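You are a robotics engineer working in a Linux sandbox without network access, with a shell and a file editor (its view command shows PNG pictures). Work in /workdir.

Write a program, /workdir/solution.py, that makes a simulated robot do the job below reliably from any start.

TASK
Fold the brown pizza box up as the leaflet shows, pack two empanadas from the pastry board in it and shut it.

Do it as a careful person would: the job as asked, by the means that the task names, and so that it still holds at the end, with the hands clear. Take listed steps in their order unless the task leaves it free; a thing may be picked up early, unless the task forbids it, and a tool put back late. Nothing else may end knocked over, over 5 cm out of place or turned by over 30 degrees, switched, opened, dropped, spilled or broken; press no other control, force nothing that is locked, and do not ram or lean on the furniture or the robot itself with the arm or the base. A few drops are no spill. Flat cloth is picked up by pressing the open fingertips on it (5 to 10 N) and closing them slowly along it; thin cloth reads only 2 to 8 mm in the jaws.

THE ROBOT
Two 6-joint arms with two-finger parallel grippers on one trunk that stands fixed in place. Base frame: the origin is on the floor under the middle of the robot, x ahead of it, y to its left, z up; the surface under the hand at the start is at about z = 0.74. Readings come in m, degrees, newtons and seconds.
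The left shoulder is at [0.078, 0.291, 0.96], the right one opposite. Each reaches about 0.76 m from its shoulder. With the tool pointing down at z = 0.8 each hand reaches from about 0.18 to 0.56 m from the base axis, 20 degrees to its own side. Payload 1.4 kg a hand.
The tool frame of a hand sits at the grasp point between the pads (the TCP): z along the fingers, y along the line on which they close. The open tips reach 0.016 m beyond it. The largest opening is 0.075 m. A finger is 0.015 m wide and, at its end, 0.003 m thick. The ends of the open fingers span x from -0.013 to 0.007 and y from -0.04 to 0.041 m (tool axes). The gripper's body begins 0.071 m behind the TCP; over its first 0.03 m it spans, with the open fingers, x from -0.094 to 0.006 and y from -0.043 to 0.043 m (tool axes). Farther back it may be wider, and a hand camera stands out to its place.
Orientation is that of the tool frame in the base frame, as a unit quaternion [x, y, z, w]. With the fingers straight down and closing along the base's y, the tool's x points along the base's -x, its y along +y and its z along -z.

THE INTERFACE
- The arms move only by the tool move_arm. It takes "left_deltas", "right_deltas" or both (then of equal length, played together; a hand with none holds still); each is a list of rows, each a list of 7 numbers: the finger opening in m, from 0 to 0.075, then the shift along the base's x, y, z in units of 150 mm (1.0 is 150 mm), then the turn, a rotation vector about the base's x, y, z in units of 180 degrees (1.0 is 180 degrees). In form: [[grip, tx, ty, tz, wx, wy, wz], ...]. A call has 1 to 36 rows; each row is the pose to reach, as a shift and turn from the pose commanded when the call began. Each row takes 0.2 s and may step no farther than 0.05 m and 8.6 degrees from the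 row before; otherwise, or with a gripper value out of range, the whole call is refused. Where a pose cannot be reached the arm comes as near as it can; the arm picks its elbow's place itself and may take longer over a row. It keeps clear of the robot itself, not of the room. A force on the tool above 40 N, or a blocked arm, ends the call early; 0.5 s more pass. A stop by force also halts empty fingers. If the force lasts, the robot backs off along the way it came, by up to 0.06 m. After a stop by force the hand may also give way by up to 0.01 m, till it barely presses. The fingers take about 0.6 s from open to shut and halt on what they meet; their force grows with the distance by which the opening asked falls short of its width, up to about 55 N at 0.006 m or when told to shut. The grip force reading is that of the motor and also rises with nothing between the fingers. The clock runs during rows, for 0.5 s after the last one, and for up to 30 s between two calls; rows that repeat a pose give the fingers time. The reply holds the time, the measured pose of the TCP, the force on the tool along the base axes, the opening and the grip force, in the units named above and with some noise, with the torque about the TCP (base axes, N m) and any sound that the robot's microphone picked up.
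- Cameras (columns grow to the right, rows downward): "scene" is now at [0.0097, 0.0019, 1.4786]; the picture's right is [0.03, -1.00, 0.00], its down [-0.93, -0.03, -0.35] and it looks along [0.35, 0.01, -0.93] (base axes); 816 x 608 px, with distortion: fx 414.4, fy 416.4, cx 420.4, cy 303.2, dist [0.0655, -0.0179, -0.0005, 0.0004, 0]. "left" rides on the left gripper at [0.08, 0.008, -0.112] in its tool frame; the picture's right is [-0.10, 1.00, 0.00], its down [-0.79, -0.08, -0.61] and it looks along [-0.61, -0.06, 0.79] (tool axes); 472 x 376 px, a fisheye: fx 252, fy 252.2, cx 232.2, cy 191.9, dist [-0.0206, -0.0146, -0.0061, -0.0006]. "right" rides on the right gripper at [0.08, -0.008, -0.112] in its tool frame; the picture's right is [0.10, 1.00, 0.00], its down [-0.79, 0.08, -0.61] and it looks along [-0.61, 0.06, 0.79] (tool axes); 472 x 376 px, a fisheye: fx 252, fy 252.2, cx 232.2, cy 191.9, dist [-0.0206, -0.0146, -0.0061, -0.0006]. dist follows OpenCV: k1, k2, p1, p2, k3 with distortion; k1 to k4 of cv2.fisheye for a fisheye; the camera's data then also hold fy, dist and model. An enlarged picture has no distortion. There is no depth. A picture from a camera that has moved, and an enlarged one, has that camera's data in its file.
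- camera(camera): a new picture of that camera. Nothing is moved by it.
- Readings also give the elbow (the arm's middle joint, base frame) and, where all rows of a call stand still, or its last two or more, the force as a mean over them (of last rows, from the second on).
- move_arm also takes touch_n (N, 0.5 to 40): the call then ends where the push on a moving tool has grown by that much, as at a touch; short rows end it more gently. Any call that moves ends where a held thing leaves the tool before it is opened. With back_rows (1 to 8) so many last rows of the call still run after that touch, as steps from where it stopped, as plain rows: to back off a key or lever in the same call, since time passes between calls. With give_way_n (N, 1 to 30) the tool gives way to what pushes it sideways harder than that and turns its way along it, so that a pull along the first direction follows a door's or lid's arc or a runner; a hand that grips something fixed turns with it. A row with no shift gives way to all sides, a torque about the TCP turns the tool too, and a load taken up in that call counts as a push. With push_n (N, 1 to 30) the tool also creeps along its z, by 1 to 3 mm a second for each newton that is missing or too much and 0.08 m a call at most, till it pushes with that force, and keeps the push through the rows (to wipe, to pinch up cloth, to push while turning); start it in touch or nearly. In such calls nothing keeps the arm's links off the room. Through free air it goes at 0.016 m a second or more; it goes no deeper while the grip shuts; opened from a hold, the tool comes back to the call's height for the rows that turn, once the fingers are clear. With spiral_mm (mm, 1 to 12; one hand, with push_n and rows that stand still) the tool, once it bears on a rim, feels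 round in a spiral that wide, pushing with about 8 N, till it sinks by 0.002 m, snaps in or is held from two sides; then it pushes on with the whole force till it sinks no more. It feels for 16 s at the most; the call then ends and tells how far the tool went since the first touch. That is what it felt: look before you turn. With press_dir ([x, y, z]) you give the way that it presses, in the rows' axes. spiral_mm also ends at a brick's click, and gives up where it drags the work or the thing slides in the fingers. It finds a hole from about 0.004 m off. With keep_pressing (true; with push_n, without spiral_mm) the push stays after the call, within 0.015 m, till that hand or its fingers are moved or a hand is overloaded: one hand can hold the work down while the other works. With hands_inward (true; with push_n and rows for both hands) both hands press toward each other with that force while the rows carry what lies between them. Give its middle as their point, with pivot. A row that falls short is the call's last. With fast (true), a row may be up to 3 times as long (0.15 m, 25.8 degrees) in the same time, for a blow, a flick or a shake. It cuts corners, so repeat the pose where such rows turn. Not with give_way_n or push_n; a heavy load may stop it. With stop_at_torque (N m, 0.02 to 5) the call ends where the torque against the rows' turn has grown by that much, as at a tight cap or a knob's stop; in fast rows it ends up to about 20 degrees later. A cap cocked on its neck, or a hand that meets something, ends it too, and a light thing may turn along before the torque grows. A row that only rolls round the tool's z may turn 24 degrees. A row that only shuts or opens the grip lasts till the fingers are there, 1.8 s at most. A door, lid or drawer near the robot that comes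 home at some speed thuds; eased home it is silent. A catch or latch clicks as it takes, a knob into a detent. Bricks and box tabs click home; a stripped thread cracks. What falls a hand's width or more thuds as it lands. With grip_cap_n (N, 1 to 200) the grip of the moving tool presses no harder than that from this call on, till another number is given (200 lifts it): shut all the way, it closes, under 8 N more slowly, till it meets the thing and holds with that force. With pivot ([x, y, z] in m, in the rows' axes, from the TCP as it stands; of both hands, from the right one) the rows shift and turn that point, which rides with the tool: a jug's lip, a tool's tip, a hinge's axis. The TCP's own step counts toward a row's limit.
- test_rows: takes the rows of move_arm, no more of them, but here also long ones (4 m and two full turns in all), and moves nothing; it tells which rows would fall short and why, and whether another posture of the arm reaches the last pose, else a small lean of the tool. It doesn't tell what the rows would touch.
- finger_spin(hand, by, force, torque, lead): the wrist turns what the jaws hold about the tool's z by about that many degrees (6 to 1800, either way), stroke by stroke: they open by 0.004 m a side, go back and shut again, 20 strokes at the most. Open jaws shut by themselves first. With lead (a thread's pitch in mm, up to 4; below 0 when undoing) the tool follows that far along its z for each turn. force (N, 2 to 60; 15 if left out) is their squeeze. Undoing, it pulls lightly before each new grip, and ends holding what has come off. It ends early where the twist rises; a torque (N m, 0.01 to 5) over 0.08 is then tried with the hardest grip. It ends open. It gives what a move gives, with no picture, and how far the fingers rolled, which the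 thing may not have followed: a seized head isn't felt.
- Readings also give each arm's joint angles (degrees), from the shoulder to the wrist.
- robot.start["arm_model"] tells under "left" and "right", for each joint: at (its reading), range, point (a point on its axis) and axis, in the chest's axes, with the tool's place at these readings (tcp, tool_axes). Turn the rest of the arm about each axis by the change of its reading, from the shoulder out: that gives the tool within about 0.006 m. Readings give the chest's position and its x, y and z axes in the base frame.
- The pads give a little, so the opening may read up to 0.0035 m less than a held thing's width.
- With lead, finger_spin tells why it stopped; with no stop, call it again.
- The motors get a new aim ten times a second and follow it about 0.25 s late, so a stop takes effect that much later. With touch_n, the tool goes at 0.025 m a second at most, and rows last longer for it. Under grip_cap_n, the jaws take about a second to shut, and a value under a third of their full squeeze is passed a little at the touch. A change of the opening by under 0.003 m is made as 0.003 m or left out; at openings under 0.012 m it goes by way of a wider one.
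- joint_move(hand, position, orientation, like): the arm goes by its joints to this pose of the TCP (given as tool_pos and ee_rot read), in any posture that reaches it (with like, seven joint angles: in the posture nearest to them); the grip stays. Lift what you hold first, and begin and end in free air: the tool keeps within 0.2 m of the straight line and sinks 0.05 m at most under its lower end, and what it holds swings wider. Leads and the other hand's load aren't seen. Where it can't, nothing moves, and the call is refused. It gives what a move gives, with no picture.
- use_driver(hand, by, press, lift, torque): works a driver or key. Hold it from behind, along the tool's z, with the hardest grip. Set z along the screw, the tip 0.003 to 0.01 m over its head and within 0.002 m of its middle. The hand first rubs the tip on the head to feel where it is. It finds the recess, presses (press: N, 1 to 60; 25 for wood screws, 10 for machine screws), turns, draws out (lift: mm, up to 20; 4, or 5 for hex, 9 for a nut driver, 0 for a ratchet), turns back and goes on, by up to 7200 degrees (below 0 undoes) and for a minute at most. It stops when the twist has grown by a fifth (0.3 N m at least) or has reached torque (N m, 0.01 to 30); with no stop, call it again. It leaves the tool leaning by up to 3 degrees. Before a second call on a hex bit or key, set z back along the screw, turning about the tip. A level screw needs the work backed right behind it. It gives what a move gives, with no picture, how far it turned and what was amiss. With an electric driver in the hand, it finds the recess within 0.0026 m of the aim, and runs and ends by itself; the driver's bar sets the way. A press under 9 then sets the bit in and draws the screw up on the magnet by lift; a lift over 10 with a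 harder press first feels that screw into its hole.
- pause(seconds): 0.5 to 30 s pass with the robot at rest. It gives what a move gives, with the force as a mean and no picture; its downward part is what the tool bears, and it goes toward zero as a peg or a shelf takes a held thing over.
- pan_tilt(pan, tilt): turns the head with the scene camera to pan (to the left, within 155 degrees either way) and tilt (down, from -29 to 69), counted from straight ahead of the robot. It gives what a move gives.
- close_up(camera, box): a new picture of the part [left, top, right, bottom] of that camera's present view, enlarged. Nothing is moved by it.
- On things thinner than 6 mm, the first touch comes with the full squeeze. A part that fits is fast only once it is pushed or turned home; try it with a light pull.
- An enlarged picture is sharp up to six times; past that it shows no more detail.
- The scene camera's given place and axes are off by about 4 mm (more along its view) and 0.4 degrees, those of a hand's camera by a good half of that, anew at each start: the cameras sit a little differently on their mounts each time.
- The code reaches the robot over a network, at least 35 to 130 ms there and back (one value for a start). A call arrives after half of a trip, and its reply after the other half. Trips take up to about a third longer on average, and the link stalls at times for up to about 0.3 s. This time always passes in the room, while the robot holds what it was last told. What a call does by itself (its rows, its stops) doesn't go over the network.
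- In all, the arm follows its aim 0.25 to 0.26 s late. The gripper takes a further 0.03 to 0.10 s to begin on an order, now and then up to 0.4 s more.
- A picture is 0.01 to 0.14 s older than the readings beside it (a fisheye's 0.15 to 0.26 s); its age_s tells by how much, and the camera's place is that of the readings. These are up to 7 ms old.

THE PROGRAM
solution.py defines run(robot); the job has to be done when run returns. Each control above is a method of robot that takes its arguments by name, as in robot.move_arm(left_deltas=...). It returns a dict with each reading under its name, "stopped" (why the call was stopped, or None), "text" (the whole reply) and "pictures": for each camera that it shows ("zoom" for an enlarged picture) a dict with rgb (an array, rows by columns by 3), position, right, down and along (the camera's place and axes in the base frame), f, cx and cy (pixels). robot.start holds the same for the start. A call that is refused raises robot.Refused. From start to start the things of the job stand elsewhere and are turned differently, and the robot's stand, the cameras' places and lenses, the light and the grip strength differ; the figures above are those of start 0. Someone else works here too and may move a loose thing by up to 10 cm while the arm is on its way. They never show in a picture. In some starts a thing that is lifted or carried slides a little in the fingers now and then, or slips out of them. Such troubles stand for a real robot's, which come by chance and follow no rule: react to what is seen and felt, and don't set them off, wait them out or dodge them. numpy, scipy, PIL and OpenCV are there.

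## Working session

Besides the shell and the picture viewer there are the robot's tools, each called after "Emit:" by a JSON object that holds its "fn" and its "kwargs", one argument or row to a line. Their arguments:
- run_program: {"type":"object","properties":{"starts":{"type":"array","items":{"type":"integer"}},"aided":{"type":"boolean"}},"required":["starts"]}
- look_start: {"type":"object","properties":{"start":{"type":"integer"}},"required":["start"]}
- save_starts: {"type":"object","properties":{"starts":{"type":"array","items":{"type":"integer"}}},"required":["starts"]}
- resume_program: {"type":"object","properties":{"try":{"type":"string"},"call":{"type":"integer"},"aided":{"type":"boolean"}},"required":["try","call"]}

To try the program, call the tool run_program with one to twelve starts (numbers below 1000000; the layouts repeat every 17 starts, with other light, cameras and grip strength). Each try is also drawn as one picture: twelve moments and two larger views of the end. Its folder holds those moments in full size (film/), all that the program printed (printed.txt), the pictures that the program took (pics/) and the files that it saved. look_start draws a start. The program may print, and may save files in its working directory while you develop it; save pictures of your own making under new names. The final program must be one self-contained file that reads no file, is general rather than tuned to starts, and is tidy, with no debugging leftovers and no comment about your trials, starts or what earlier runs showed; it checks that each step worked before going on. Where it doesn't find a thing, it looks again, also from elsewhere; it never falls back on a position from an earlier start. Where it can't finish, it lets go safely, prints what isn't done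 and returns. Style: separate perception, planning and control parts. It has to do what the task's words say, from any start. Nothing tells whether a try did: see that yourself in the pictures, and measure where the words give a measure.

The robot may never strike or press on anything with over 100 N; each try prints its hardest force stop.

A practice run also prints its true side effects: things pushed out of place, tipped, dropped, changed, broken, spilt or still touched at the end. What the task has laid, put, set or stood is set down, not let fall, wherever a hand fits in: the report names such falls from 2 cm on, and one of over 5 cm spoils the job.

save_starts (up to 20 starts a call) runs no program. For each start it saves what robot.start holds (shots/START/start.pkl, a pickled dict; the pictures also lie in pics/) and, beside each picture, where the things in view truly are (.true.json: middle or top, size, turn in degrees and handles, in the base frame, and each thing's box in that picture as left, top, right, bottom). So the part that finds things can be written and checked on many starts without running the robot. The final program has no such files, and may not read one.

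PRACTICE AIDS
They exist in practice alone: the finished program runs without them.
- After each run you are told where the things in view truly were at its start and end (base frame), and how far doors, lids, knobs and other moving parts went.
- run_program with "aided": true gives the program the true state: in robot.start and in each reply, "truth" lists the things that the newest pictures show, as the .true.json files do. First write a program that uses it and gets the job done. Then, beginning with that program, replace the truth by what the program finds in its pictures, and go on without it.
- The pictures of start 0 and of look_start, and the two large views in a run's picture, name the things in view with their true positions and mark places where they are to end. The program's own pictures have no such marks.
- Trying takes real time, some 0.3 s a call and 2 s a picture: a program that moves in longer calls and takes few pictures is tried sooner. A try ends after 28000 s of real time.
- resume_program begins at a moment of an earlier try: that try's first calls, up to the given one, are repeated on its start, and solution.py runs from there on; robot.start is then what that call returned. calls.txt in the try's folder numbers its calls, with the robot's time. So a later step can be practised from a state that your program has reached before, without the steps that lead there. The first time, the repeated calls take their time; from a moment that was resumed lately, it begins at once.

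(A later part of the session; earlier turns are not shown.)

View /workdir/pics/sheetall.png

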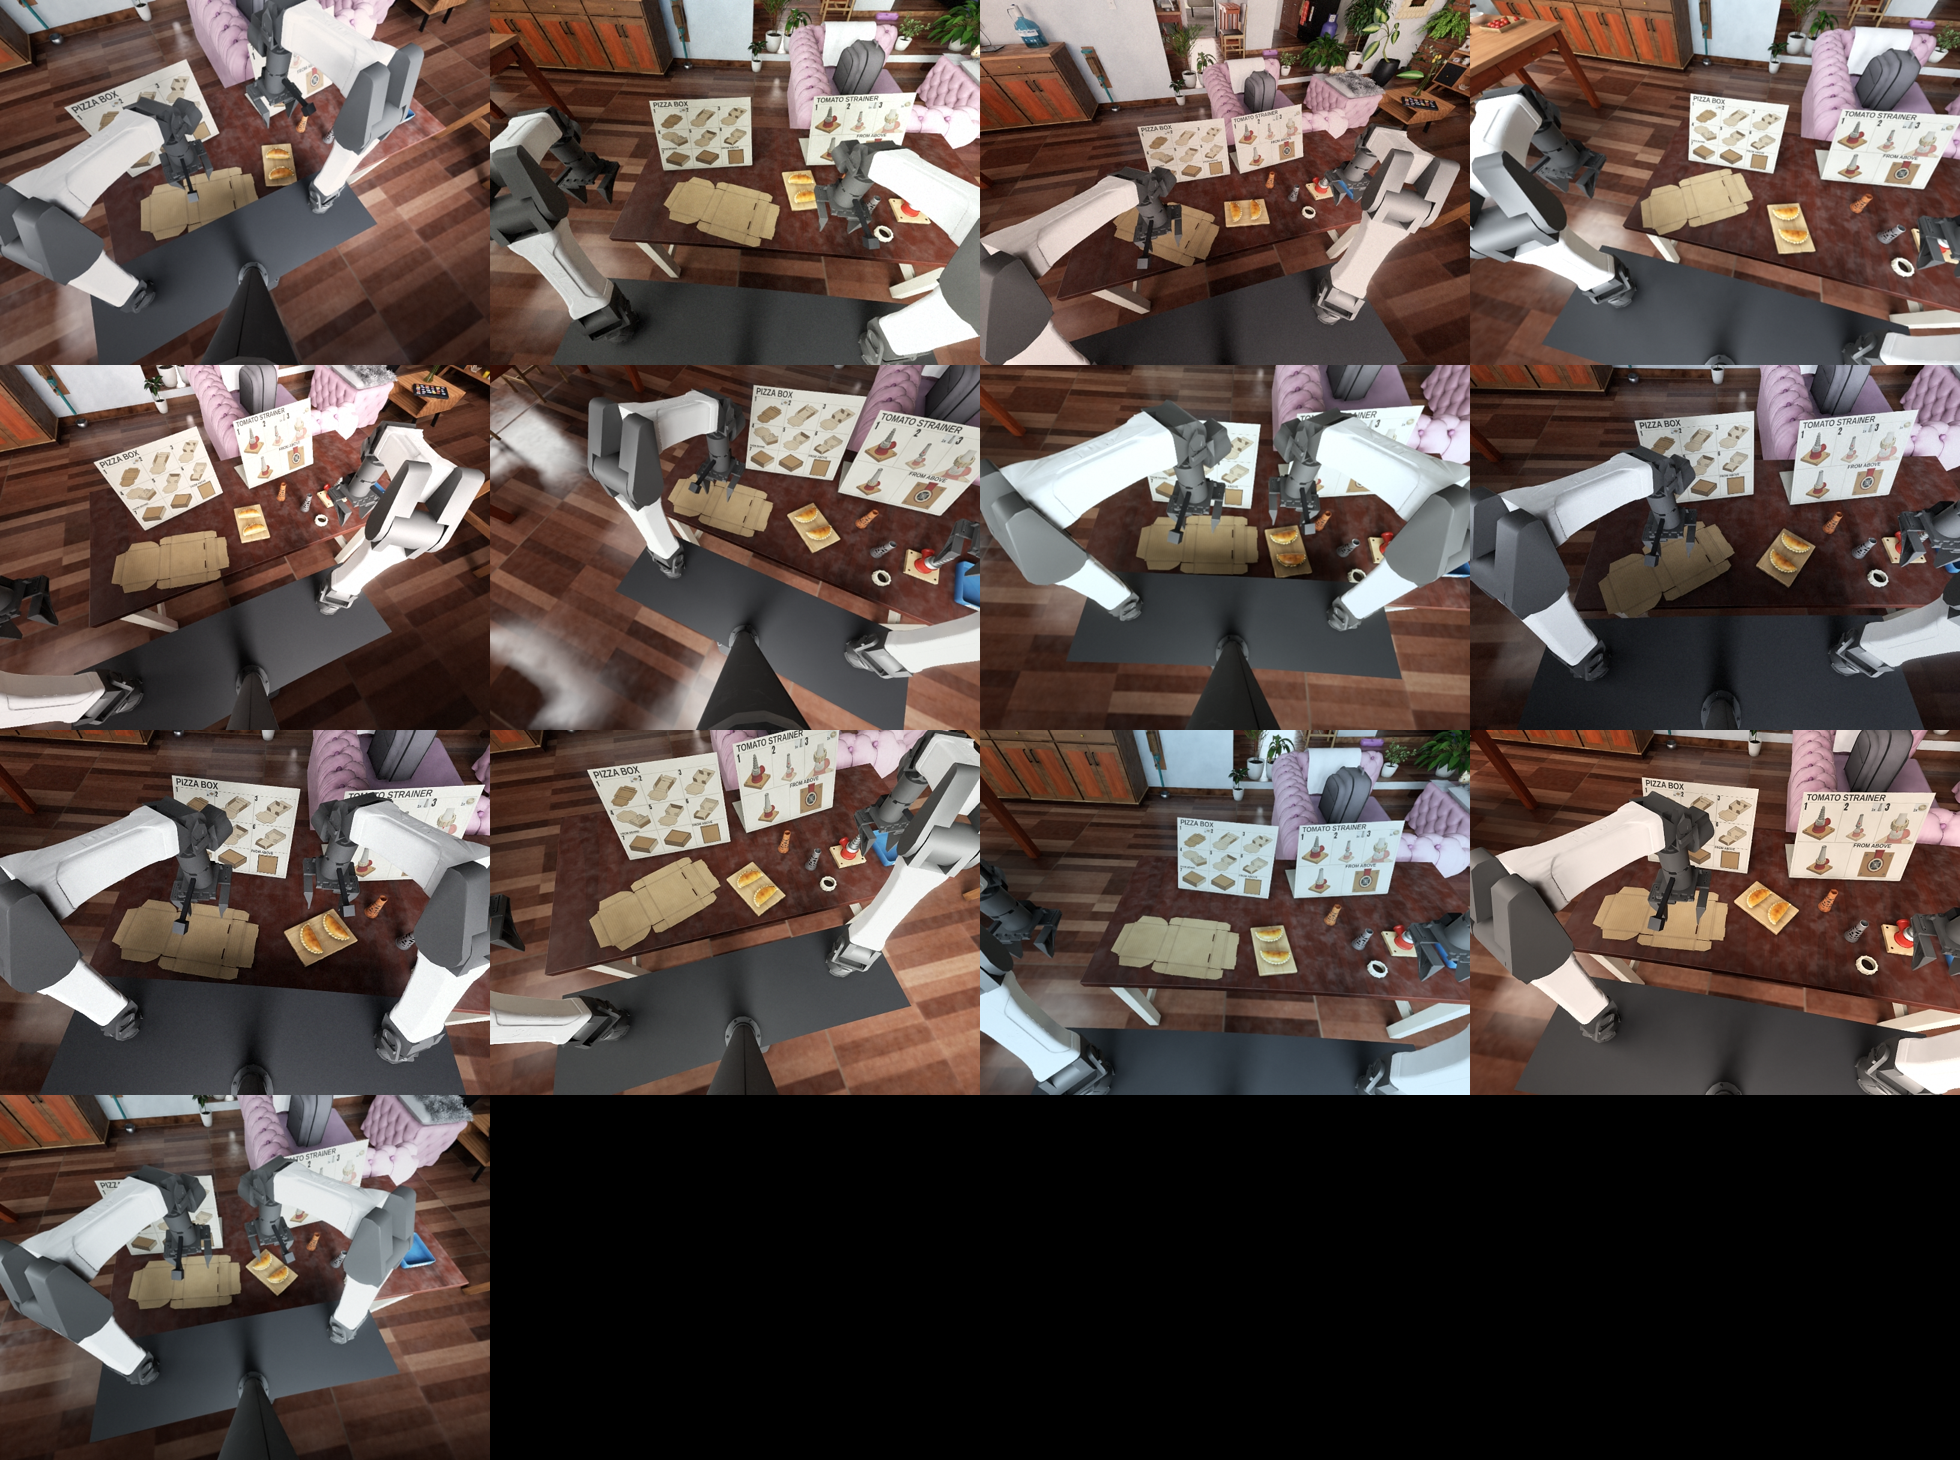

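Emit:
{"fn": "run_program", "kwargs": {
  "starts": [2],
  "aided": true
}}

```text
start 2: the program ran to its end; ended at 1 s after 10 calls; force stops 0; side effects: none; picture: runs/002_start2/film.png
truly, at the start (base frame, m): brown pizza box middle [0.512, -0.047, 0.741], turned 29.0 degrees; empanada middle [0.444, -0.356, 0.769], turned -159.0 degrees; brown pizza box inside top [0.511, -0.045, 0.743], turned 29.0 degrees; empanada middle [0.401, -0.274, 0.769], turned -147.0 degrees; ring nut middle [0.36, -0.54, 0.75], turned 180.0 degrees; new sieve middle [0.46, -0.51, 0.786], turned -90.0 degrees; brown pizza box lid flap middle [0.375, 0.197, 0.741], turned to 0.0 degrees (shut 90.0, open 0.0); brown pizza box lid middle [0.418, 0.12, 0.741], turned to 0.0 degrees (shut 90.0, open 0.0); brown pizza box right lid wing middle [0.498, 0.168, 0.741], turned to 0.0 degrees (shut 90.0, open 0.0); brown pizza box left lid wing middle [0.336, 0.077, 0.741], turned to 0.0 degrees (shut 90.0, open 0.0); pastry board middle [0.423, -0.315, 0.747], turned -152.0 degrees; scrap tray middle [0.46, -0.85, 0.755], turned -90.0 degrees; rusty sieve middle [0.57, -0.43, 0.786], turned -90.0 degrees; brown pizza box back wall middle [0.464, 0.039, 0.741], turned to -0.0 degrees (shut 90.0, open 0.0); brown pizza box right back ear middle [0.554, 0.089, 0.741], turned to 0.0 degrees (shut 90.0, open 0.0)
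truly, at the end (base frame, m): brown pizza box middle [0.512, -0.047, 0.741], turned 29.0 degrees; empanada middle [0.444, -0.356, 0.769], turned -159.0 degrees; brown pizza box inside top [0.511, -0.045, 0.743], turned 29.0 degrees; empanada middle [0.401, -0.274, 0.769], turned -147.0 degrees; ring nut middle [0.36, -0.54, 0.75], turned 180.0 degrees; new sieve middle [0.46, -0.51, 0.786], turned -90.0 degrees; brown pizza box lid flap middle [0.375, 0.197, 0.741], turned to 0.0 degrees (shut 90.0, open 0.0); brown pizza box lid middle [0.418, 0.12, 0.741], turned to 0.0 degrees (shut 90.0, open 0.0); brown pizza box right lid wing middle [0.498, 0.168, 0.741], turned to 0.0 degrees (shut 90.0, open 0.0); brown pizza box left lid wing middle [0.336, 0.077, 0.741], turned to 0.0 degrees (shut 90.0, open 0.0); pastry board middle [0.423, -0.315, 0.747], turned -152.0 degrees; scrap tray middle [0.46, -0.85, 0.755], turned -90.0 degrees; rusty sieve middle [0.57, -0.43, 0.786], turned -90.0 degrees; brown pizza box back wall middle [0.464, 0.039, 0.741], turned to -0.0 degrees (shut 90.0, open 0.0); brown pizza box right back ear middle [0.554, 0.089, 0.741], turned to 0.0 degrees (shut 90.0, open 0.0)
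truly, parts that move: brown pizza box lid flap turns from 90 (shut) to 0 (open) degrees: 0 at the start, 0 to 0 on the way, 0 at the end; brown pizza box lid turns from 90 (shut) to 0 (open) degrees: 0 at the start, 0 to 0 on the way, 0 at the end; brown pizza box right lid wing turns from 90 (shut) to 0 (open) degrees: 0 at the start, 0 to 0 on the way, 0 at the end; brown pizza box left lid wing turns from 90 (shut) to 0 (open) degrees: 0 at the start, 0 to 0 on the way, 0 at the end; brown pizza box back wall turns from 90 (shut) to 0 (open) degrees: -0 at the start, -0 to -0 on the way, -0 at the end; brown pizza box right back ear turns from 90 (shut) to 0 (open) degrees: 0 at the start, 0 to 0 on the way, 0 at the end
2.90 times; it has an f, cx and cy of its own
{'position': array([ 0.0136, -0.0382,  1.4922]), 'right': array([-0.5397, -0.8419,  0.    ]), 'down': array([-0.7055,  0.4522, -0.5457]), 'along': array([ 0.4595, -0.2945, -0.8379]), 'f': 947.2, 'cx': 1073.7, 'cy': 438.7, 'age_s': 0.043} (606, 816, 3)
```

```bash
cd /workdir; ls runs/002_start2 runs/002_start2/pics; cat runs/002_start2/calls.txt
```

```text
runs/002_start2:
calls.txt
film
film.png
pics
printed.txt
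solution.py

runs/002_start2/pics:
000_left.json
000_left.png
000_right.json
000_right.png
000_scene.json
000_scene.png
001_zoom.json
001_zoom.png
002_zoom.json
002_zoom.png
003_zoom.json
003_zoom.png
004_zoom.json
004_zoom.png
005_zoom.json
005_zoom.png
006_zoom.json
006_zoom.png
007_zoom.json
007_zoom.png
008_zoom.json
008_zoom.png
009_zoom.json
009_zoom.png
010_zoom.json
010_zoom.png
1 0.1 s close_up
2 0.1 s close_up
3 0.2 s close_up
4 0.2 s close_up
5 0.3 s close_up
6 0.4 s close_up
7 0.4 s close_up
8 0.5 s close_up
9 0.6 s close_up
10 0.6 s close_up
```

View /workdir/runs/002_start2/pics/001_zoom.png

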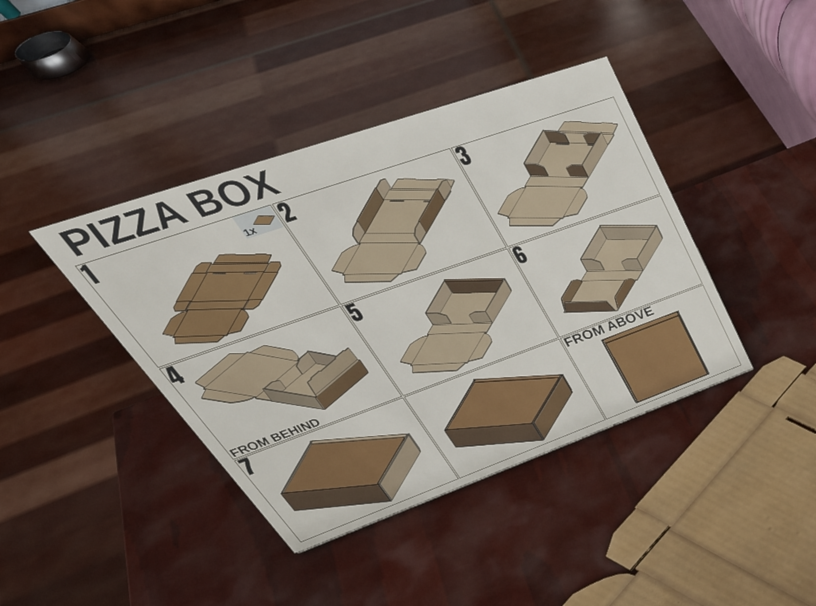

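View /workdir/runs/002_start2/pics/007_zoom.png

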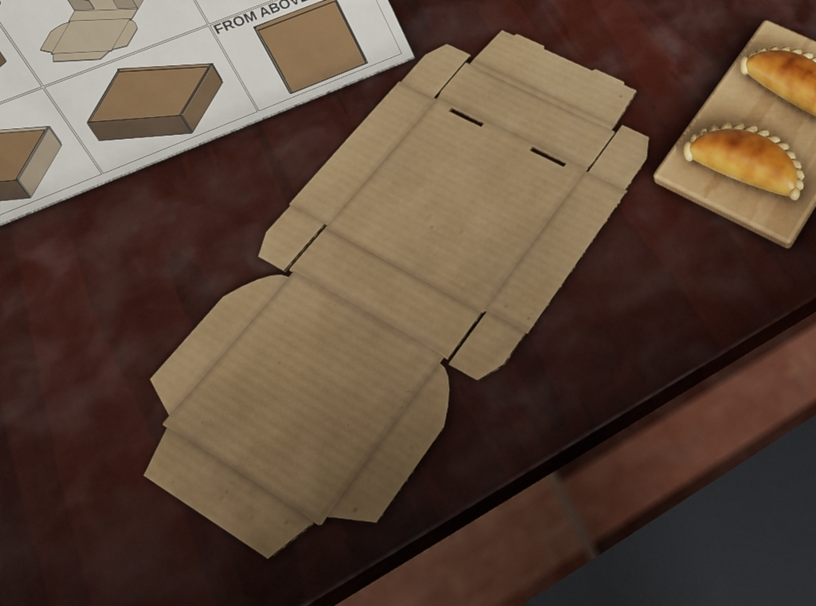

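```bash
cd /workdir; python3 -c "
from PIL import Image
import numpy as np
ims=[np.array(Image.open(f'runs/002_start2/pics/{k:03d}_zoom.png').convert('RGB').resize((816,608))) for k in (3,4,5,6)]
Image.fromarray(np.vstack([np.hstack(ims[:2]),np.hstack(ims[2:])])).save('pics/leaf.png')
ims=[np.array(Image.open(f'runs/002_start2/pics/{k:03d}_zoom.png').convert('RGB').resize((816,608))) for k in (2,8,9,10)]
Image.fromarray(np.vstack([np.hstack(ims[:2]),np.hstack(ims[2:])])).save('pics/leaf2.png')
"
```

```text
(no output)
```

View /workdir/pics/leaf.png

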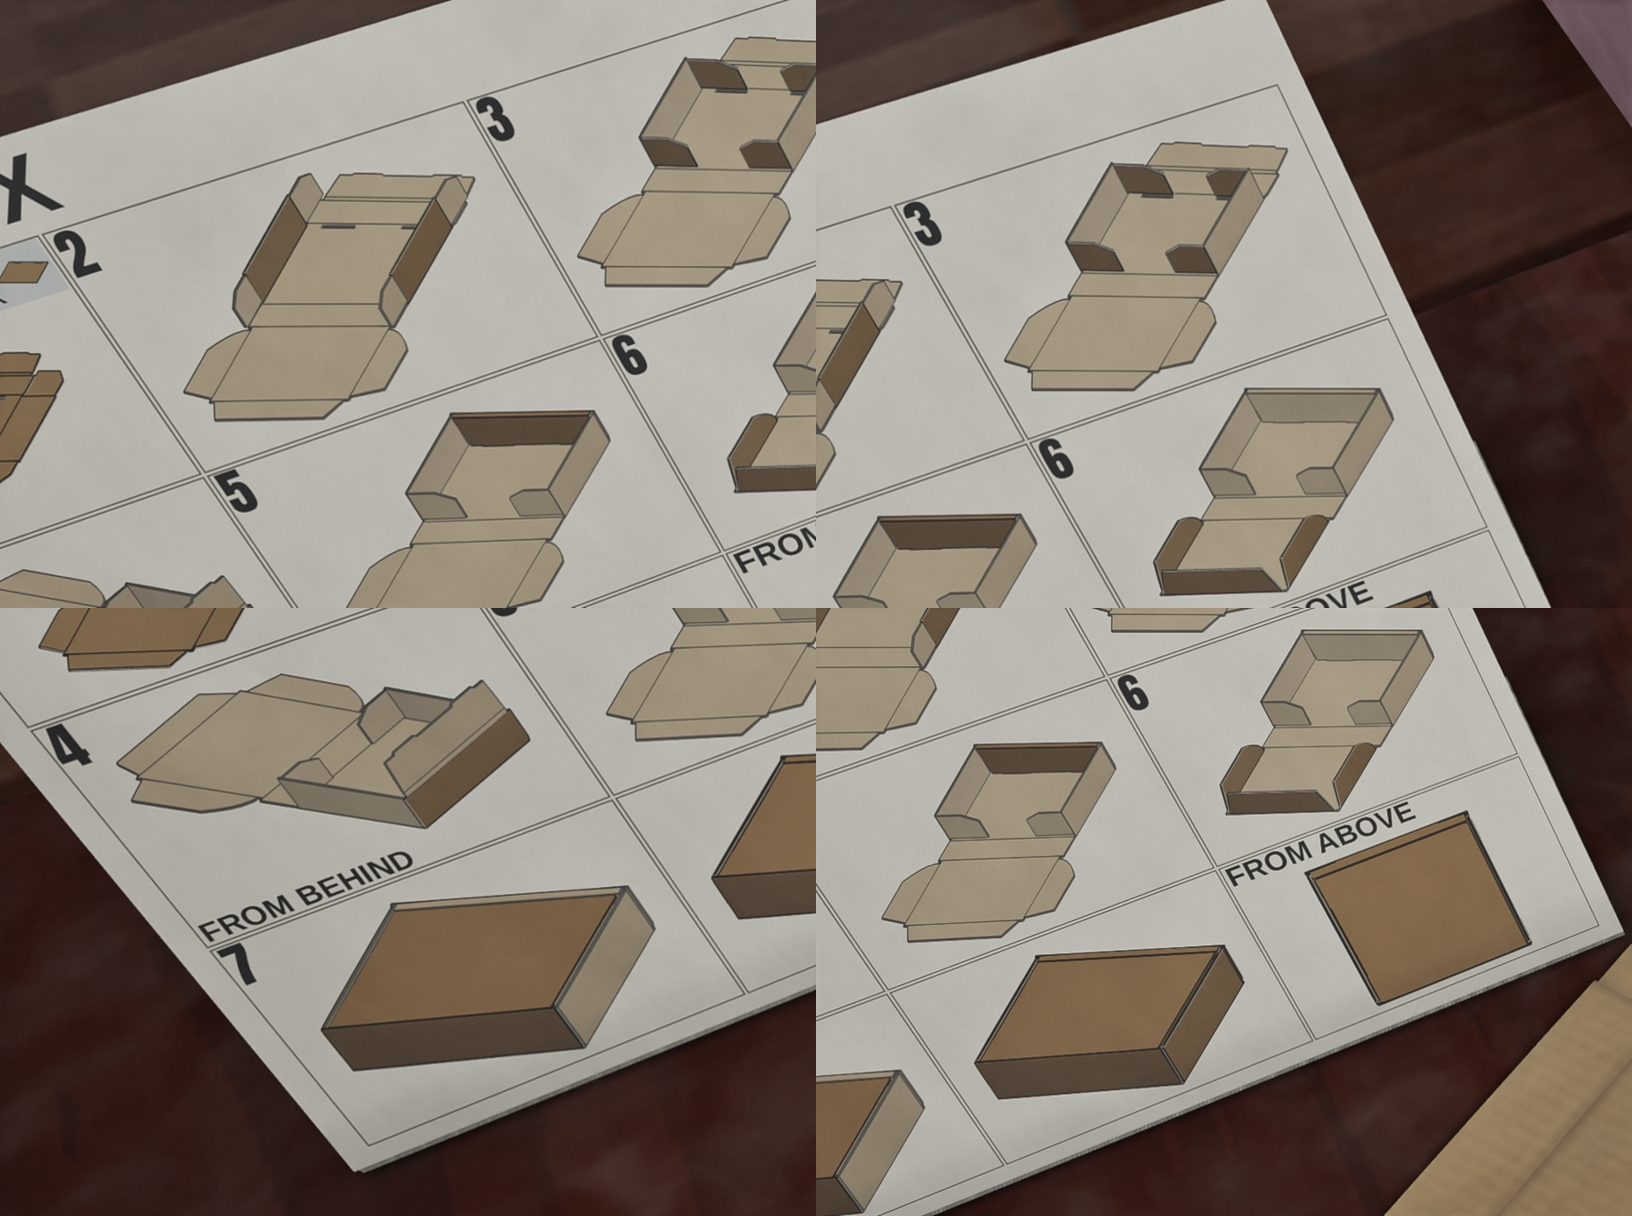

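View /workdir/pics/leaf2.png

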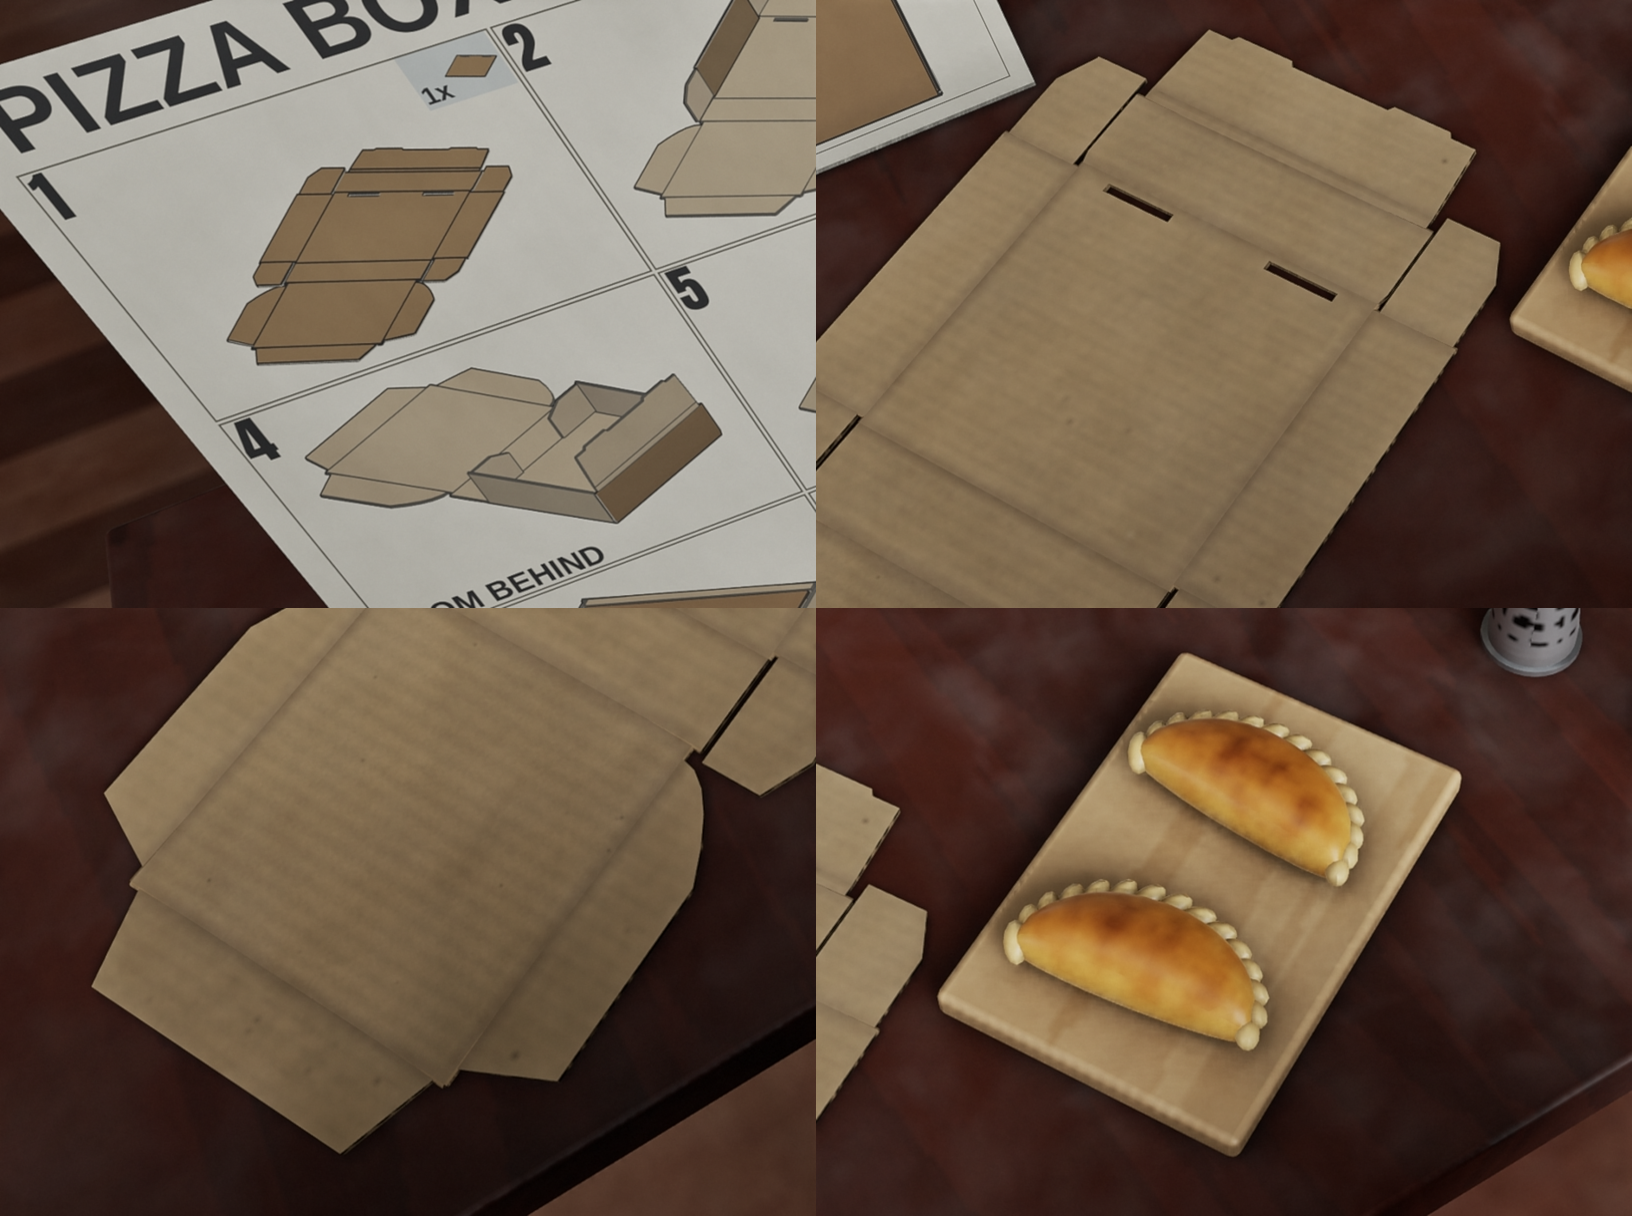

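```bash
cd /workdir; mkdir -p dev; cat > dev/geom.py <<'E'
import json,glob,numpy as np,collections
acc=collections.defaultdict(lambda: collections.defaultdict(list))
for s in range(17):
    things={}
    for f in glob.glob(f'shots/{s}/pics/*.true.json'):
        for t in json.load(open(f))['things']: things[t['name']]=t
    b=things['brown pizza box']; c=np.array(b['centre'])
    # refine yaw
    pts=[]
    yaw=np.radians(b['yaw'])
    R=np.array([[np.cos(yaw),-np.sin(yaw),0],[np.sin(yaw),np.cos(yaw),0],[0,0,1]])
    for n,t in things.items():
        if 'moves' in t and 'pizza' in n:
            acc[n]['centre'].append(R.T@(np.array(t['centre'])-c))
            acc[n]['pivot'].append(R.T@(np.array(t['pivot'])-c))
            acc[n]['axis'].append(R.T@np.array(t['axis'])/1000)
            if 'handles' in t: acc[n]['h'].append(R.T@(np.array(t['handles'][0])-c))
    print(s,[ (n,t['centre']) for n,t in things.items() if 'pizza' not in n and 'empan' not in n and 'centre' in t and np.linalg.norm(np.array(t['centre'])-c)<0.45])
for n,a in sorted(acc.items()):
    print(n,len(a['centre']),{k:np.round(np.mean(v,0)*1000,1).tolist() for k,v in a.items()})
E
python3 dev/geom.py
cat > dev/rect.py <<'E'
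import json,numpy as np,cv2
from PIL import Image,ImageDraw
def proj(cam,P):
    d=P-np.array(cam['position']); x=d@np.array(cam['right']); y=d@np.array(cam['down']); z=d@np.array(cam['along'])
    return cam['cx']+cam['f']*x/z, cam['cy']+cam['f']*y/z
yaw=np.radians(29); c=np.array([0.512,-0.047])
S=4
u=np.arange(-150*S,150*S)/S/1000; v=np.arange(-190*S,320*S)/S/1000
V,U=np.meshgrid(v,u)
P=np.stack([c[0]+U*np.cos(yaw)-V*np.sin(yaw),c[1]+U*np.sin(yaw)+V*np.cos(yaw),U*0+0.743],-1)
out=None
for k in (7,8,9):
    cam=json.load(open(f'runs/002_start2/pics/{k:03d}_zoom.json')); im=np.array(Image.open(f'runs/002_start2/pics/{k:03d}_zoom.png').convert('RGB'))
    x,y=proj(cam,P)
    r=cv2.remap(im,x.astype('f4'),y.astype('f4'),cv2.INTER_CUBIC)
    ok=(x>2)&(y>2)&(x<im.shape[1]-3)&(y<im.shape[0]-3)
    if out is None: out=r
    else: out[ok]=r[ok]
out=np.clip(out*1.5,0,255).astype('u1')
I=Image.fromarray(out); d=ImageDraw.Draw(I)
for a in range(-180,320,20): d.line([((a+190)*S,0),((a+190)*S,12)],fill='yellow'); d.text(((a+190)*S+2,12),str(a),fill='yellow')
for a in range(-140,150,20): d.line([(0,(a+150)*S),(12,(a+150)*S)],fill='yellow'); d.text((14,(a+150)*S),str(a),fill='yellow')
I.save('pics/rect.png')
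E
python3 dev/rect.py
```

```text
0 [('pastry board', [0.334, -0.153, 0.747])]
1 []
2 [('pastry board', [0.423, -0.315, 0.747]), ('rusty sieve', [0.57, -0.43, 0.786])]
3 []
4 [('pastry board', [0.295, -0.292, 0.747])]
5 [('pastry board', [0.593, -0.214, 0.747])]
6 []
7 [('pastry board', [0.416, -0.167, 0.747])]
8 [('pastry board', [0.526, -0.225, 0.747])]
9 []
10 [('pastry board', [0.302, -0.197, 0.747]), ('rusty sieve', [0.42, -0.33, 0.786])]
11 []
12 [('pastry board', [0.363, -0.196, 0.747])]
13 [('pastry board', [0.414, -0.164, 0.747])]
14 []
15 []
16 [('pastry board', [0.372, -0.162, 0.747])]
brown pizza box back wall 16 {'centre': [-0.1, 98.2, 0.0], 'pivot': [-0.1, 76.6, 0.0], 'axis': [1.0, 0.0, 0.0]}
brown pizza box front wall 12 {'centre': [0.5, -98.2, 0.0], 'pivot': [0.2, -76.6, 0.0], 'axis': [-1.0, -0.0, 0.0]}
brown pizza box inner wall 11 {'centre': [0.5, -147.6, 0.0], 'pivot': [0.5, -126.3, 0.0], 'axis': [-1.0, 0.0, 0.0], 'h': [0.4, -160.7, 0.0]}
brown pizza box left back ear 16 {'centre': [-102.8, 97.6, 0.0], 'pivot': [-103.6, 73.0, 0.0], 'axis': [1.0, -0.0, 0.0], 'h': [-94.0, 115.8, 0.0]}
brown pizza box left front ear 11 {'centre': [-102.7, -100.5, 0.0], 'pivot': [-103.4, -73.3, 0.0], 'axis': [-1.0, -0.0, 0.0], 'h': [-93.7, -121.4, 0.0]}
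brown pizza box left lid wing 11 {'centre': [-93.3, 193.8, 0.0], 'pivot': [-77.0, 191.2, 0.0], 'axis': [-0.0, 1.0, 0.0], 'h': [-103.9, 203.5, 0.0]}
brown pizza box left side 13 {'centre': [-103.1, -0.1, 0.0], 'pivot': [-81.4, -0.1, 0.0], 'axis': [-0.0, 1.0, 0.0]}
brown pizza box lid 10 {'centre': [-0.2, 191.3, 0.0], 'pivot': [-0.0, 119.6, 0.0], 'axis': [1.0, 0.0, 0.0]}
brown pizza box lid flap 6 {'centre': [0.5, 279.8, 0.0], 'pivot': [0.7, 262.5, 0.0], 'axis': [1.0, -0.0, 0.0], 'h': [0.5, 289.7, 0.0]}
brown pizza box right back ear 11 {'centre': [103.0, 97.9, 0.0], 'pivot': [103.7, 73.4, 0.0], 'axis': [1.0, -0.0, 0.0], 'h': [99.0, 115.8, 0.0]}
brown pizza box right front ear 10 {'centre': [103.3, -100.0, 0.0], 'pivot': [104.0, -72.9, 0.0], 'axis': [-1.0, 0.0, 0.0], 'h': [99.2, -120.9, 0.0]}
brown pizza box right lid wing 5 {'centre': [93.5, 193.9, 0.0], 'pivot': [77.5, 191.3, 0.0], 'axis': [0.0, -1.0, 0.0], 'h': [104.5, 203.5, 0.0]}
brown pizza box right side 11 {'centre': [103.3, 0.4, 0.0], 'pivot': [81.5, 0.5, 0.0], 'axis': [0.0, -1.0, 0.0]}
brown pizza box wall top 12 {'centre': [0.4, -123.1, 0.0], 'pivot': [0.4, -119.7, 0.0], 'axis': [-1.0, -0.0, 0.0]}
```

View /workdir/pics/rect.png

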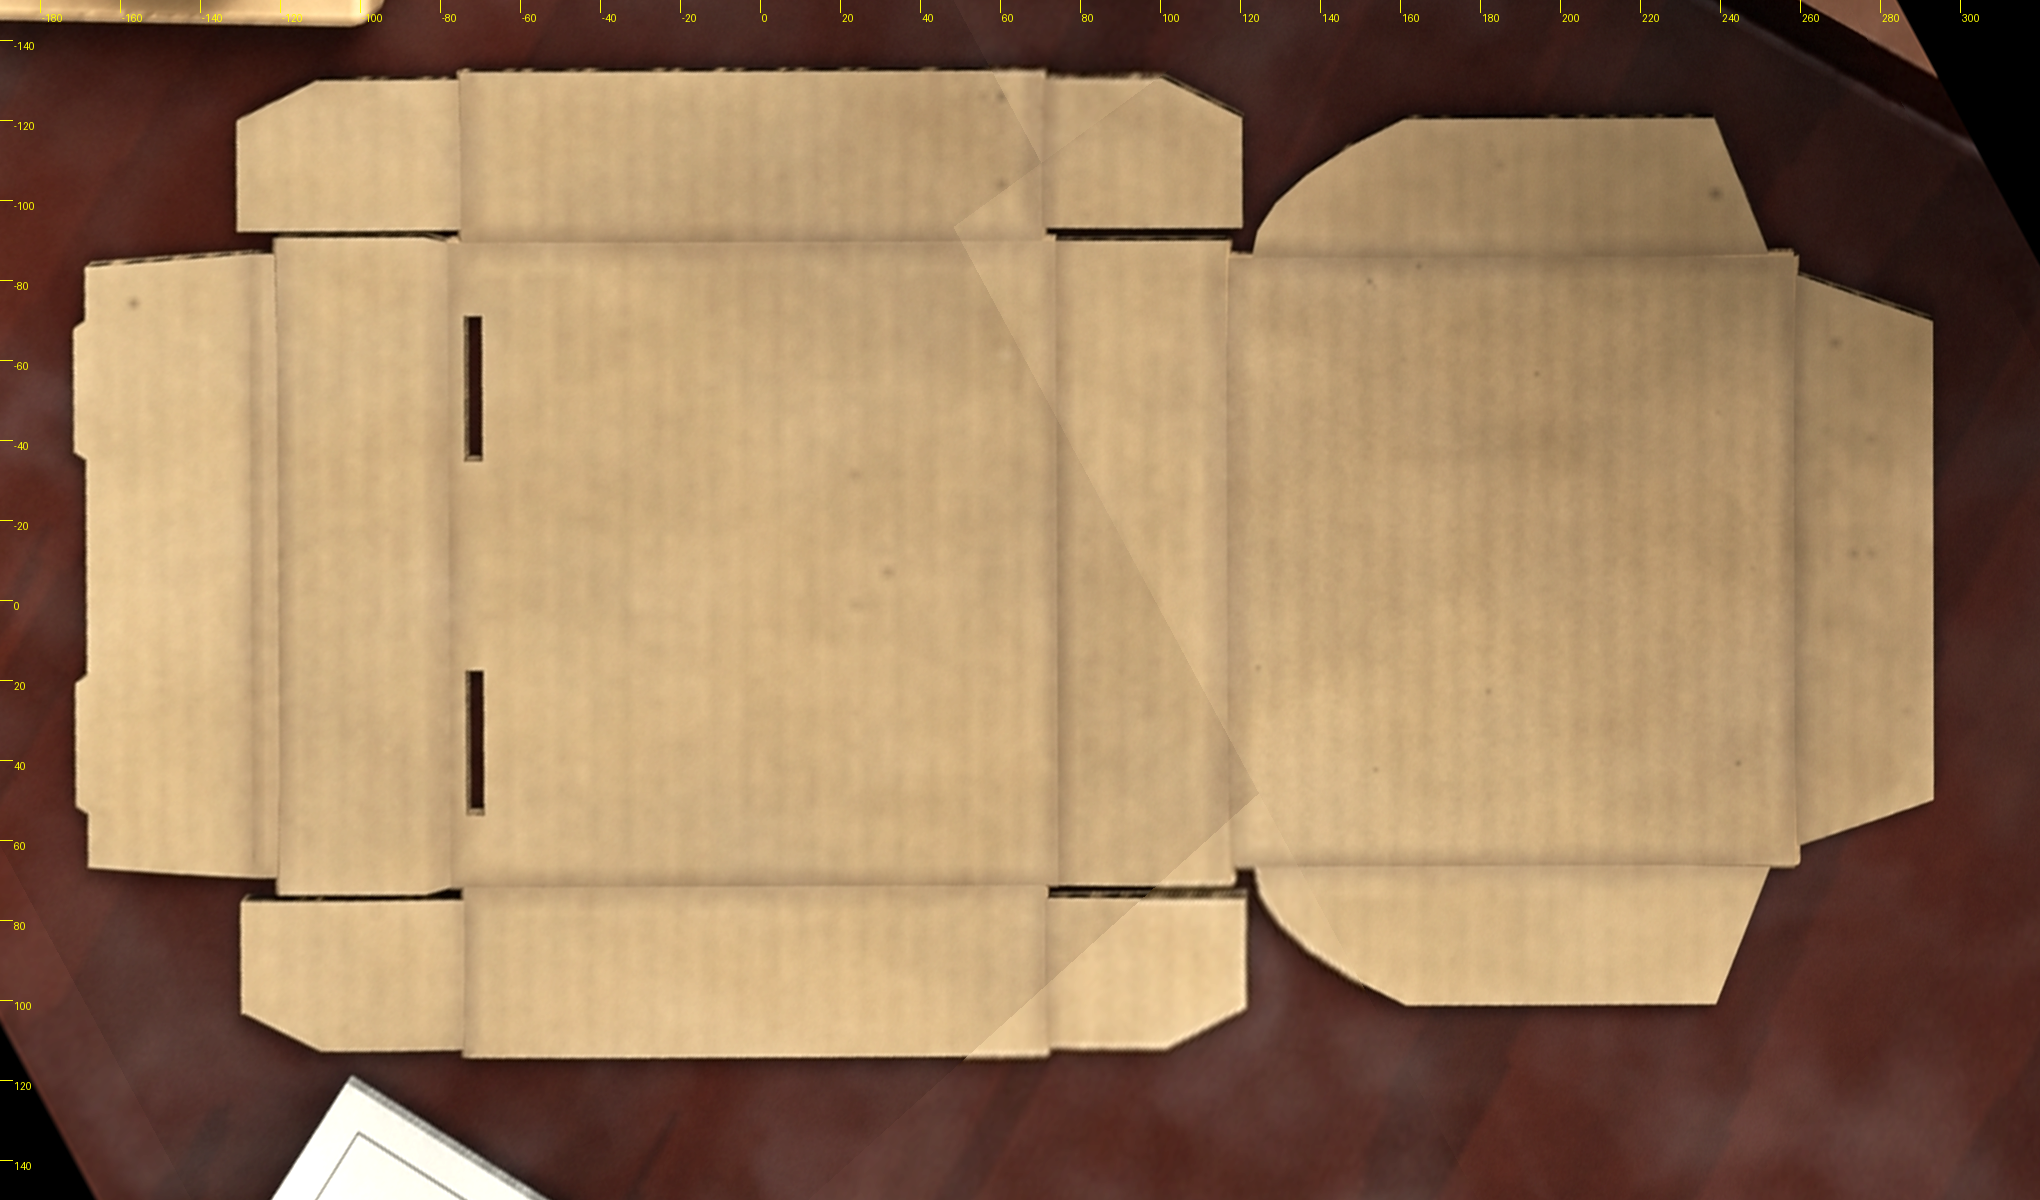

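```bash
cd /workdir
python3 -c "import mujoco" ; pip list 2>/dev/null | head -40; which gcc g++ cc
cat > solution.py <<'E'
import numpy as np, time, os
from scipy.spatial.transform import Rotation as Rot
def run(robot):
    print(os.getcwd(), os.listdir('.'), [a for a in dir(robot) if not a.startswith('_')])
    t=time.time()
    r=robot.move_arm(left_deltas=[[0.075,0,0.2*k/3,0,0,0,0] for k in range(1,6)])
    print(time.time()-t, r['text'], r.keys(), r['pictures'].keys(), len(r.get('truth',[])))
    t=time.time()
    r=robot.pause(seconds=0.5)
    print(time.time()-t, r['text'], r.keys(), r['pictures'].keys(), len(r.get('truth',[])))
    t=time.time()
    r=robot.camera(camera='scene')
    print(time.time()-t, r['text'], r.keys(), r['pictures'].keys(), [x['name'] for x in r.get('truth',[])])
    t=time.time()
    r=robot.test_rows(left_deltas=[[0.075,3,0,0,0,0,0]])
    print(time.time()-t, r['text'], r.keys())
    t=time.time()
    r=robot.close_up(camera='scene',box=[200,200,400,400])
    print(time.time()-t, r['text'], r.keys(), r['pictures'].keys(), [x['name'] for x in r.get('truth',[])])
    import inspect
    print(inspect.signature(robot.move_arm))
E
```

```text
which: no gcc in (/usr/local/sbin:/usr/local/bin:/usr/sbin:/usr/bin:/sbin:/bin)
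which: no g++ in (/usr/local/sbin:/usr/local/bin:/usr/sbin:/usr/bin:/sbin:/bin)
which: no cc in (/usr/local/sbin:/usr/local/bin:/usr/sbin:/usr/bin:/sbin:/bin)
```

Emit:
{"fn": "run_program", "kwargs": {
  "starts": [16],
  "aided": true
}}

```text
start 16: the program ran to its end; ended at 3 s after 5 calls; force stops 0; side effects: none; picture: runs/003_start16/film.png
truly, at the start (base frame, m): brown pizza box middle [0.387, 0.152, 0.741], turned -6.0 degrees; empanada middle [0.333, -0.188, 0.769], turned 117.0 degrees; brown pizza box inside top [0.387, 0.153, 0.743], turned -6.0 degrees; empanada middle [0.41, -0.136, 0.769], turned 129.0 degrees; pastry board middle [0.372, -0.162, 0.747], turned 124.0 degrees; brown pizza box left side middle [0.285, 0.163, 0.741], turned to 0.0 degrees (shut 90.0, open 0.0); brown pizza box left front ear middle [0.274, 0.063, 0.741], turned to -0.0 degrees (shut 90.0, open 0.0); brown pizza box front wall middle [0.377, 0.054, 0.741], turned to -0.0 degrees (shut 90.0, open 0.0); brown pizza box wall top middle [0.374, 0.029, 0.741], turned to -0.0 degrees (shut 90.0, open 0.0); brown pizza box inner wall middle [0.372, 0.005, 0.741], turned to 0.0 degrees (shut 90.0, open 0.0); brown pizza box left back ear middle [0.295, 0.26, 0.741], turned to 0.0 degrees (shut 90.0, open 0.0); brown pizza box back wall middle [0.398, 0.249, 0.741], turned to -0.0 degrees (shut 90.0, open 0.0); brown pizza box right side middle [0.49, 0.141, 0.741], turned to 0.0 degrees (shut 90.0, open 0.0); brown pizza box right front ear middle [0.479, 0.041, 0.741], turned to -0.0 degrees (shut 90.0, open 0.0); brown pizza box right back ear middle [0.5, 0.238, 0.741], turned to 0.0 degrees (shut 90.0, open 0.0); brown pizza box left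 lid wing middle [0.315, 0.354, 0.741], turned to 0.0 degrees (shut 90.0, open 0.0)
truly, at the end (base frame, m): brown pizza box middle [0.387, 0.152, 0.741], turned -6.0 degrees; empanada middle [0.333, -0.188, 0.769], turned 117.0 degrees; brown pizza box inside top [0.387, 0.153, 0.743], turned -6.0 degrees; empanada middle [0.41, -0.136, 0.769], turned 129.0 degrees; pastry board middle [0.372, -0.162, 0.747], turned 124.0 degrees; brown pizza box left side middle [0.285, 0.163, 0.741], turned to 0.0 degrees (shut 90.0, open 0.0); brown pizza box left back ear middle [0.295, 0.26, 0.741], turned to 0.0 degrees (shut 90.0, open 0.0); brown pizza box left front ear middle [0.274, 0.063, 0.741], turned to -0.0 degrees (shut 90.0, open 0.0); brown pizza box back wall middle [0.398, 0.249, 0.741], turned to -0.0 degrees (shut 90.0, open 0.0); brown pizza box front wall middle [0.377, 0.054, 0.741], turned to -0.0 degrees (shut 90.0, open 0.0); brown pizza box inner wall middle [0.372, 0.005, 0.741], turned to 0.0 degrees (shut 90.0, open 0.0); brown pizza box wall top middle [0.374, 0.029, 0.741], turned to -0.0 degrees (shut 90.0, open 0.0); brown pizza box right side middle [0.49, 0.141, 0.741], turned to 0.0 degrees (shut 90.0, open 0.0); brown pizza box left lid wing middle [0.315, 0.354, 0.741], turned to 0.0 degrees (shut 90.0, open 0.0); brown pizza box lid middle [0.408, 0.342, 0.741], turned to 0.0 degrees (shut 90.0, open 0.0); brown pizza box right back ear middle [0.5, 0.238, 0.741], turned to 0.0 degrees (shut 90.0, open 0.0)
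truly, parts that move: brown pizza box left side turns from 90 (shut) to 0 (open) degrees: 0 at the start, 0 to 0 on the way, 0 at the end; brown pizza box left front ear turns from 90 (shut) to 0 (open) degrees: -0 at the start, -0 to -0 on the way, -0 at the end; brown pizza box front wall turns from 90 (shut) to 0 (open) degrees: -0 at the start, -0 to -0 on the way, -0 at the end; brown pizza box wall top turns from 90 (shut) to 0 (open) degrees: -0 at the start, -0 to -0 on the way, -0 at the end; brown pizza box inner wall turns from 90 (shut) to 0 (open) degrees: 0 at the start, 0 to 0 on the way, 0 at the end; brown pizza box left back ear turns from 90 (shut) to 0 (open) degrees: 0 at the start, 0 to 0 on the way, 0 at the end; brown pizza box back wall turns from 90 (shut) to 0 (open) degrees: -0 at the start, -0 to -0 on the way, -0 at the end; brown pizza box right side turns from 90 (shut) to 0 (open) degrees: 0 at the start, 0 to 0 on the way, 0 at the end
.09, 0.09]
left_opening: 0.0752
left_grip_force: 0.1
left_joint angles: [24.7, 12.8, 0.0, 88.3, 80.0, 90.0, 24.1]
left_elbow: [0.131, 0.267, 1.217]
right_tool_pos: [0.3087, -0.1199, 0.9831]
right_ee_rot: [-0.007, 1.0, 0.006, -0.002]
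right_contact_force: [-0.4, -1.1, -0.5]
right_mean force: [-0.25, 0.29, -0.08]
right_wrist_torque: [-0.02, 0.01, 0.03]
right_opening: 0.0752
right_grip_force: 0.0
right_joint angles: [31.3, 15.7, 0.0, 86.0, 78.1, 89.2, 30.5]
right_elbow: [0.1379, -0.253, 1.2141]
chest position: [0.0, 0.0, 0.9599]
chest axes: [[1.0, 0.0, 0.0], [0.0, 1.0, 0.0], [0.0, 0.0, 1.0]]
head pan, tilt: [-10.4, 64.7] dict_keys(['stopped', 'text', 'clock', 'left_tool_pos', 'left_ee_rot', 'left_contact_force', 'left_mean force', 'left_wrist_torque', 'left_opening', 'left_grip_force', 'left_joint angles', 'left_elbow', 'right_tool_pos', 'right_ee_rot', 'right_contact_force', 'right_mean force', 'right_wrist_torque', 'right_opening', 'right_grip_force', 'right_joint angles', 'right_elbow', 'chest position', 'chest axes', 'head pan, tilt', 'truth', 'pictures']) dict_keys([]) 16
1.461958408355713 taken dict_keys(['stopped', 'text', 'taken', 'truth', 'pictures']) dict_keys(['scene']) ['brown pizza box', 'empanada', 'brown pizza box inside', 'empanada', 'pastry board', 'brown pizza box left side', 'brown pizza box left back ear', 'brown pizza box left front ear', 'brown pizza box back wall', 'brown pizza box front wall', 'brown pizza box inner wall', 'brown pizza box wall top', 'brown pizza box right side', 'brown pizza box left lid wing', 'brown pizza box lid', 'brown pizza box right back ear']
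0.26471948623657227 left hand would fall short: row 1 (row 1: joint 4 at its end (1 is at the shoulder); short by 0.351 m and 0.0 degrees; no clear posture reaches the last pose from here) dict_keys(['stopped', 'text', 'left hand would fall short', 'truth', 'pictures'])
1.221003532409668 3.06 times; it has an f, cx and cy of its own dict_keys(['stopped', 'text', '3.06 times; it has an f, cx and cy of its own', 'truth', 'pictures']) dict_keys(['zoom']) ['brown pizza box', 'empanada', 'brown pizza box inside', 'empanada', 'pastry board', 'brown pizza box left side', 'brown pizza box left back ear', 'brown pizza box left front ear', 'brown pizza box back wall', 'brown pizza box front wall', 'brown pizza box inner wall', 'brown pizza box wall top', 'brown pizza box right side', 'brown pizza box left lid wing', 'brown pizza box lid', 'brown pizza box right back ear']
(**given)
```

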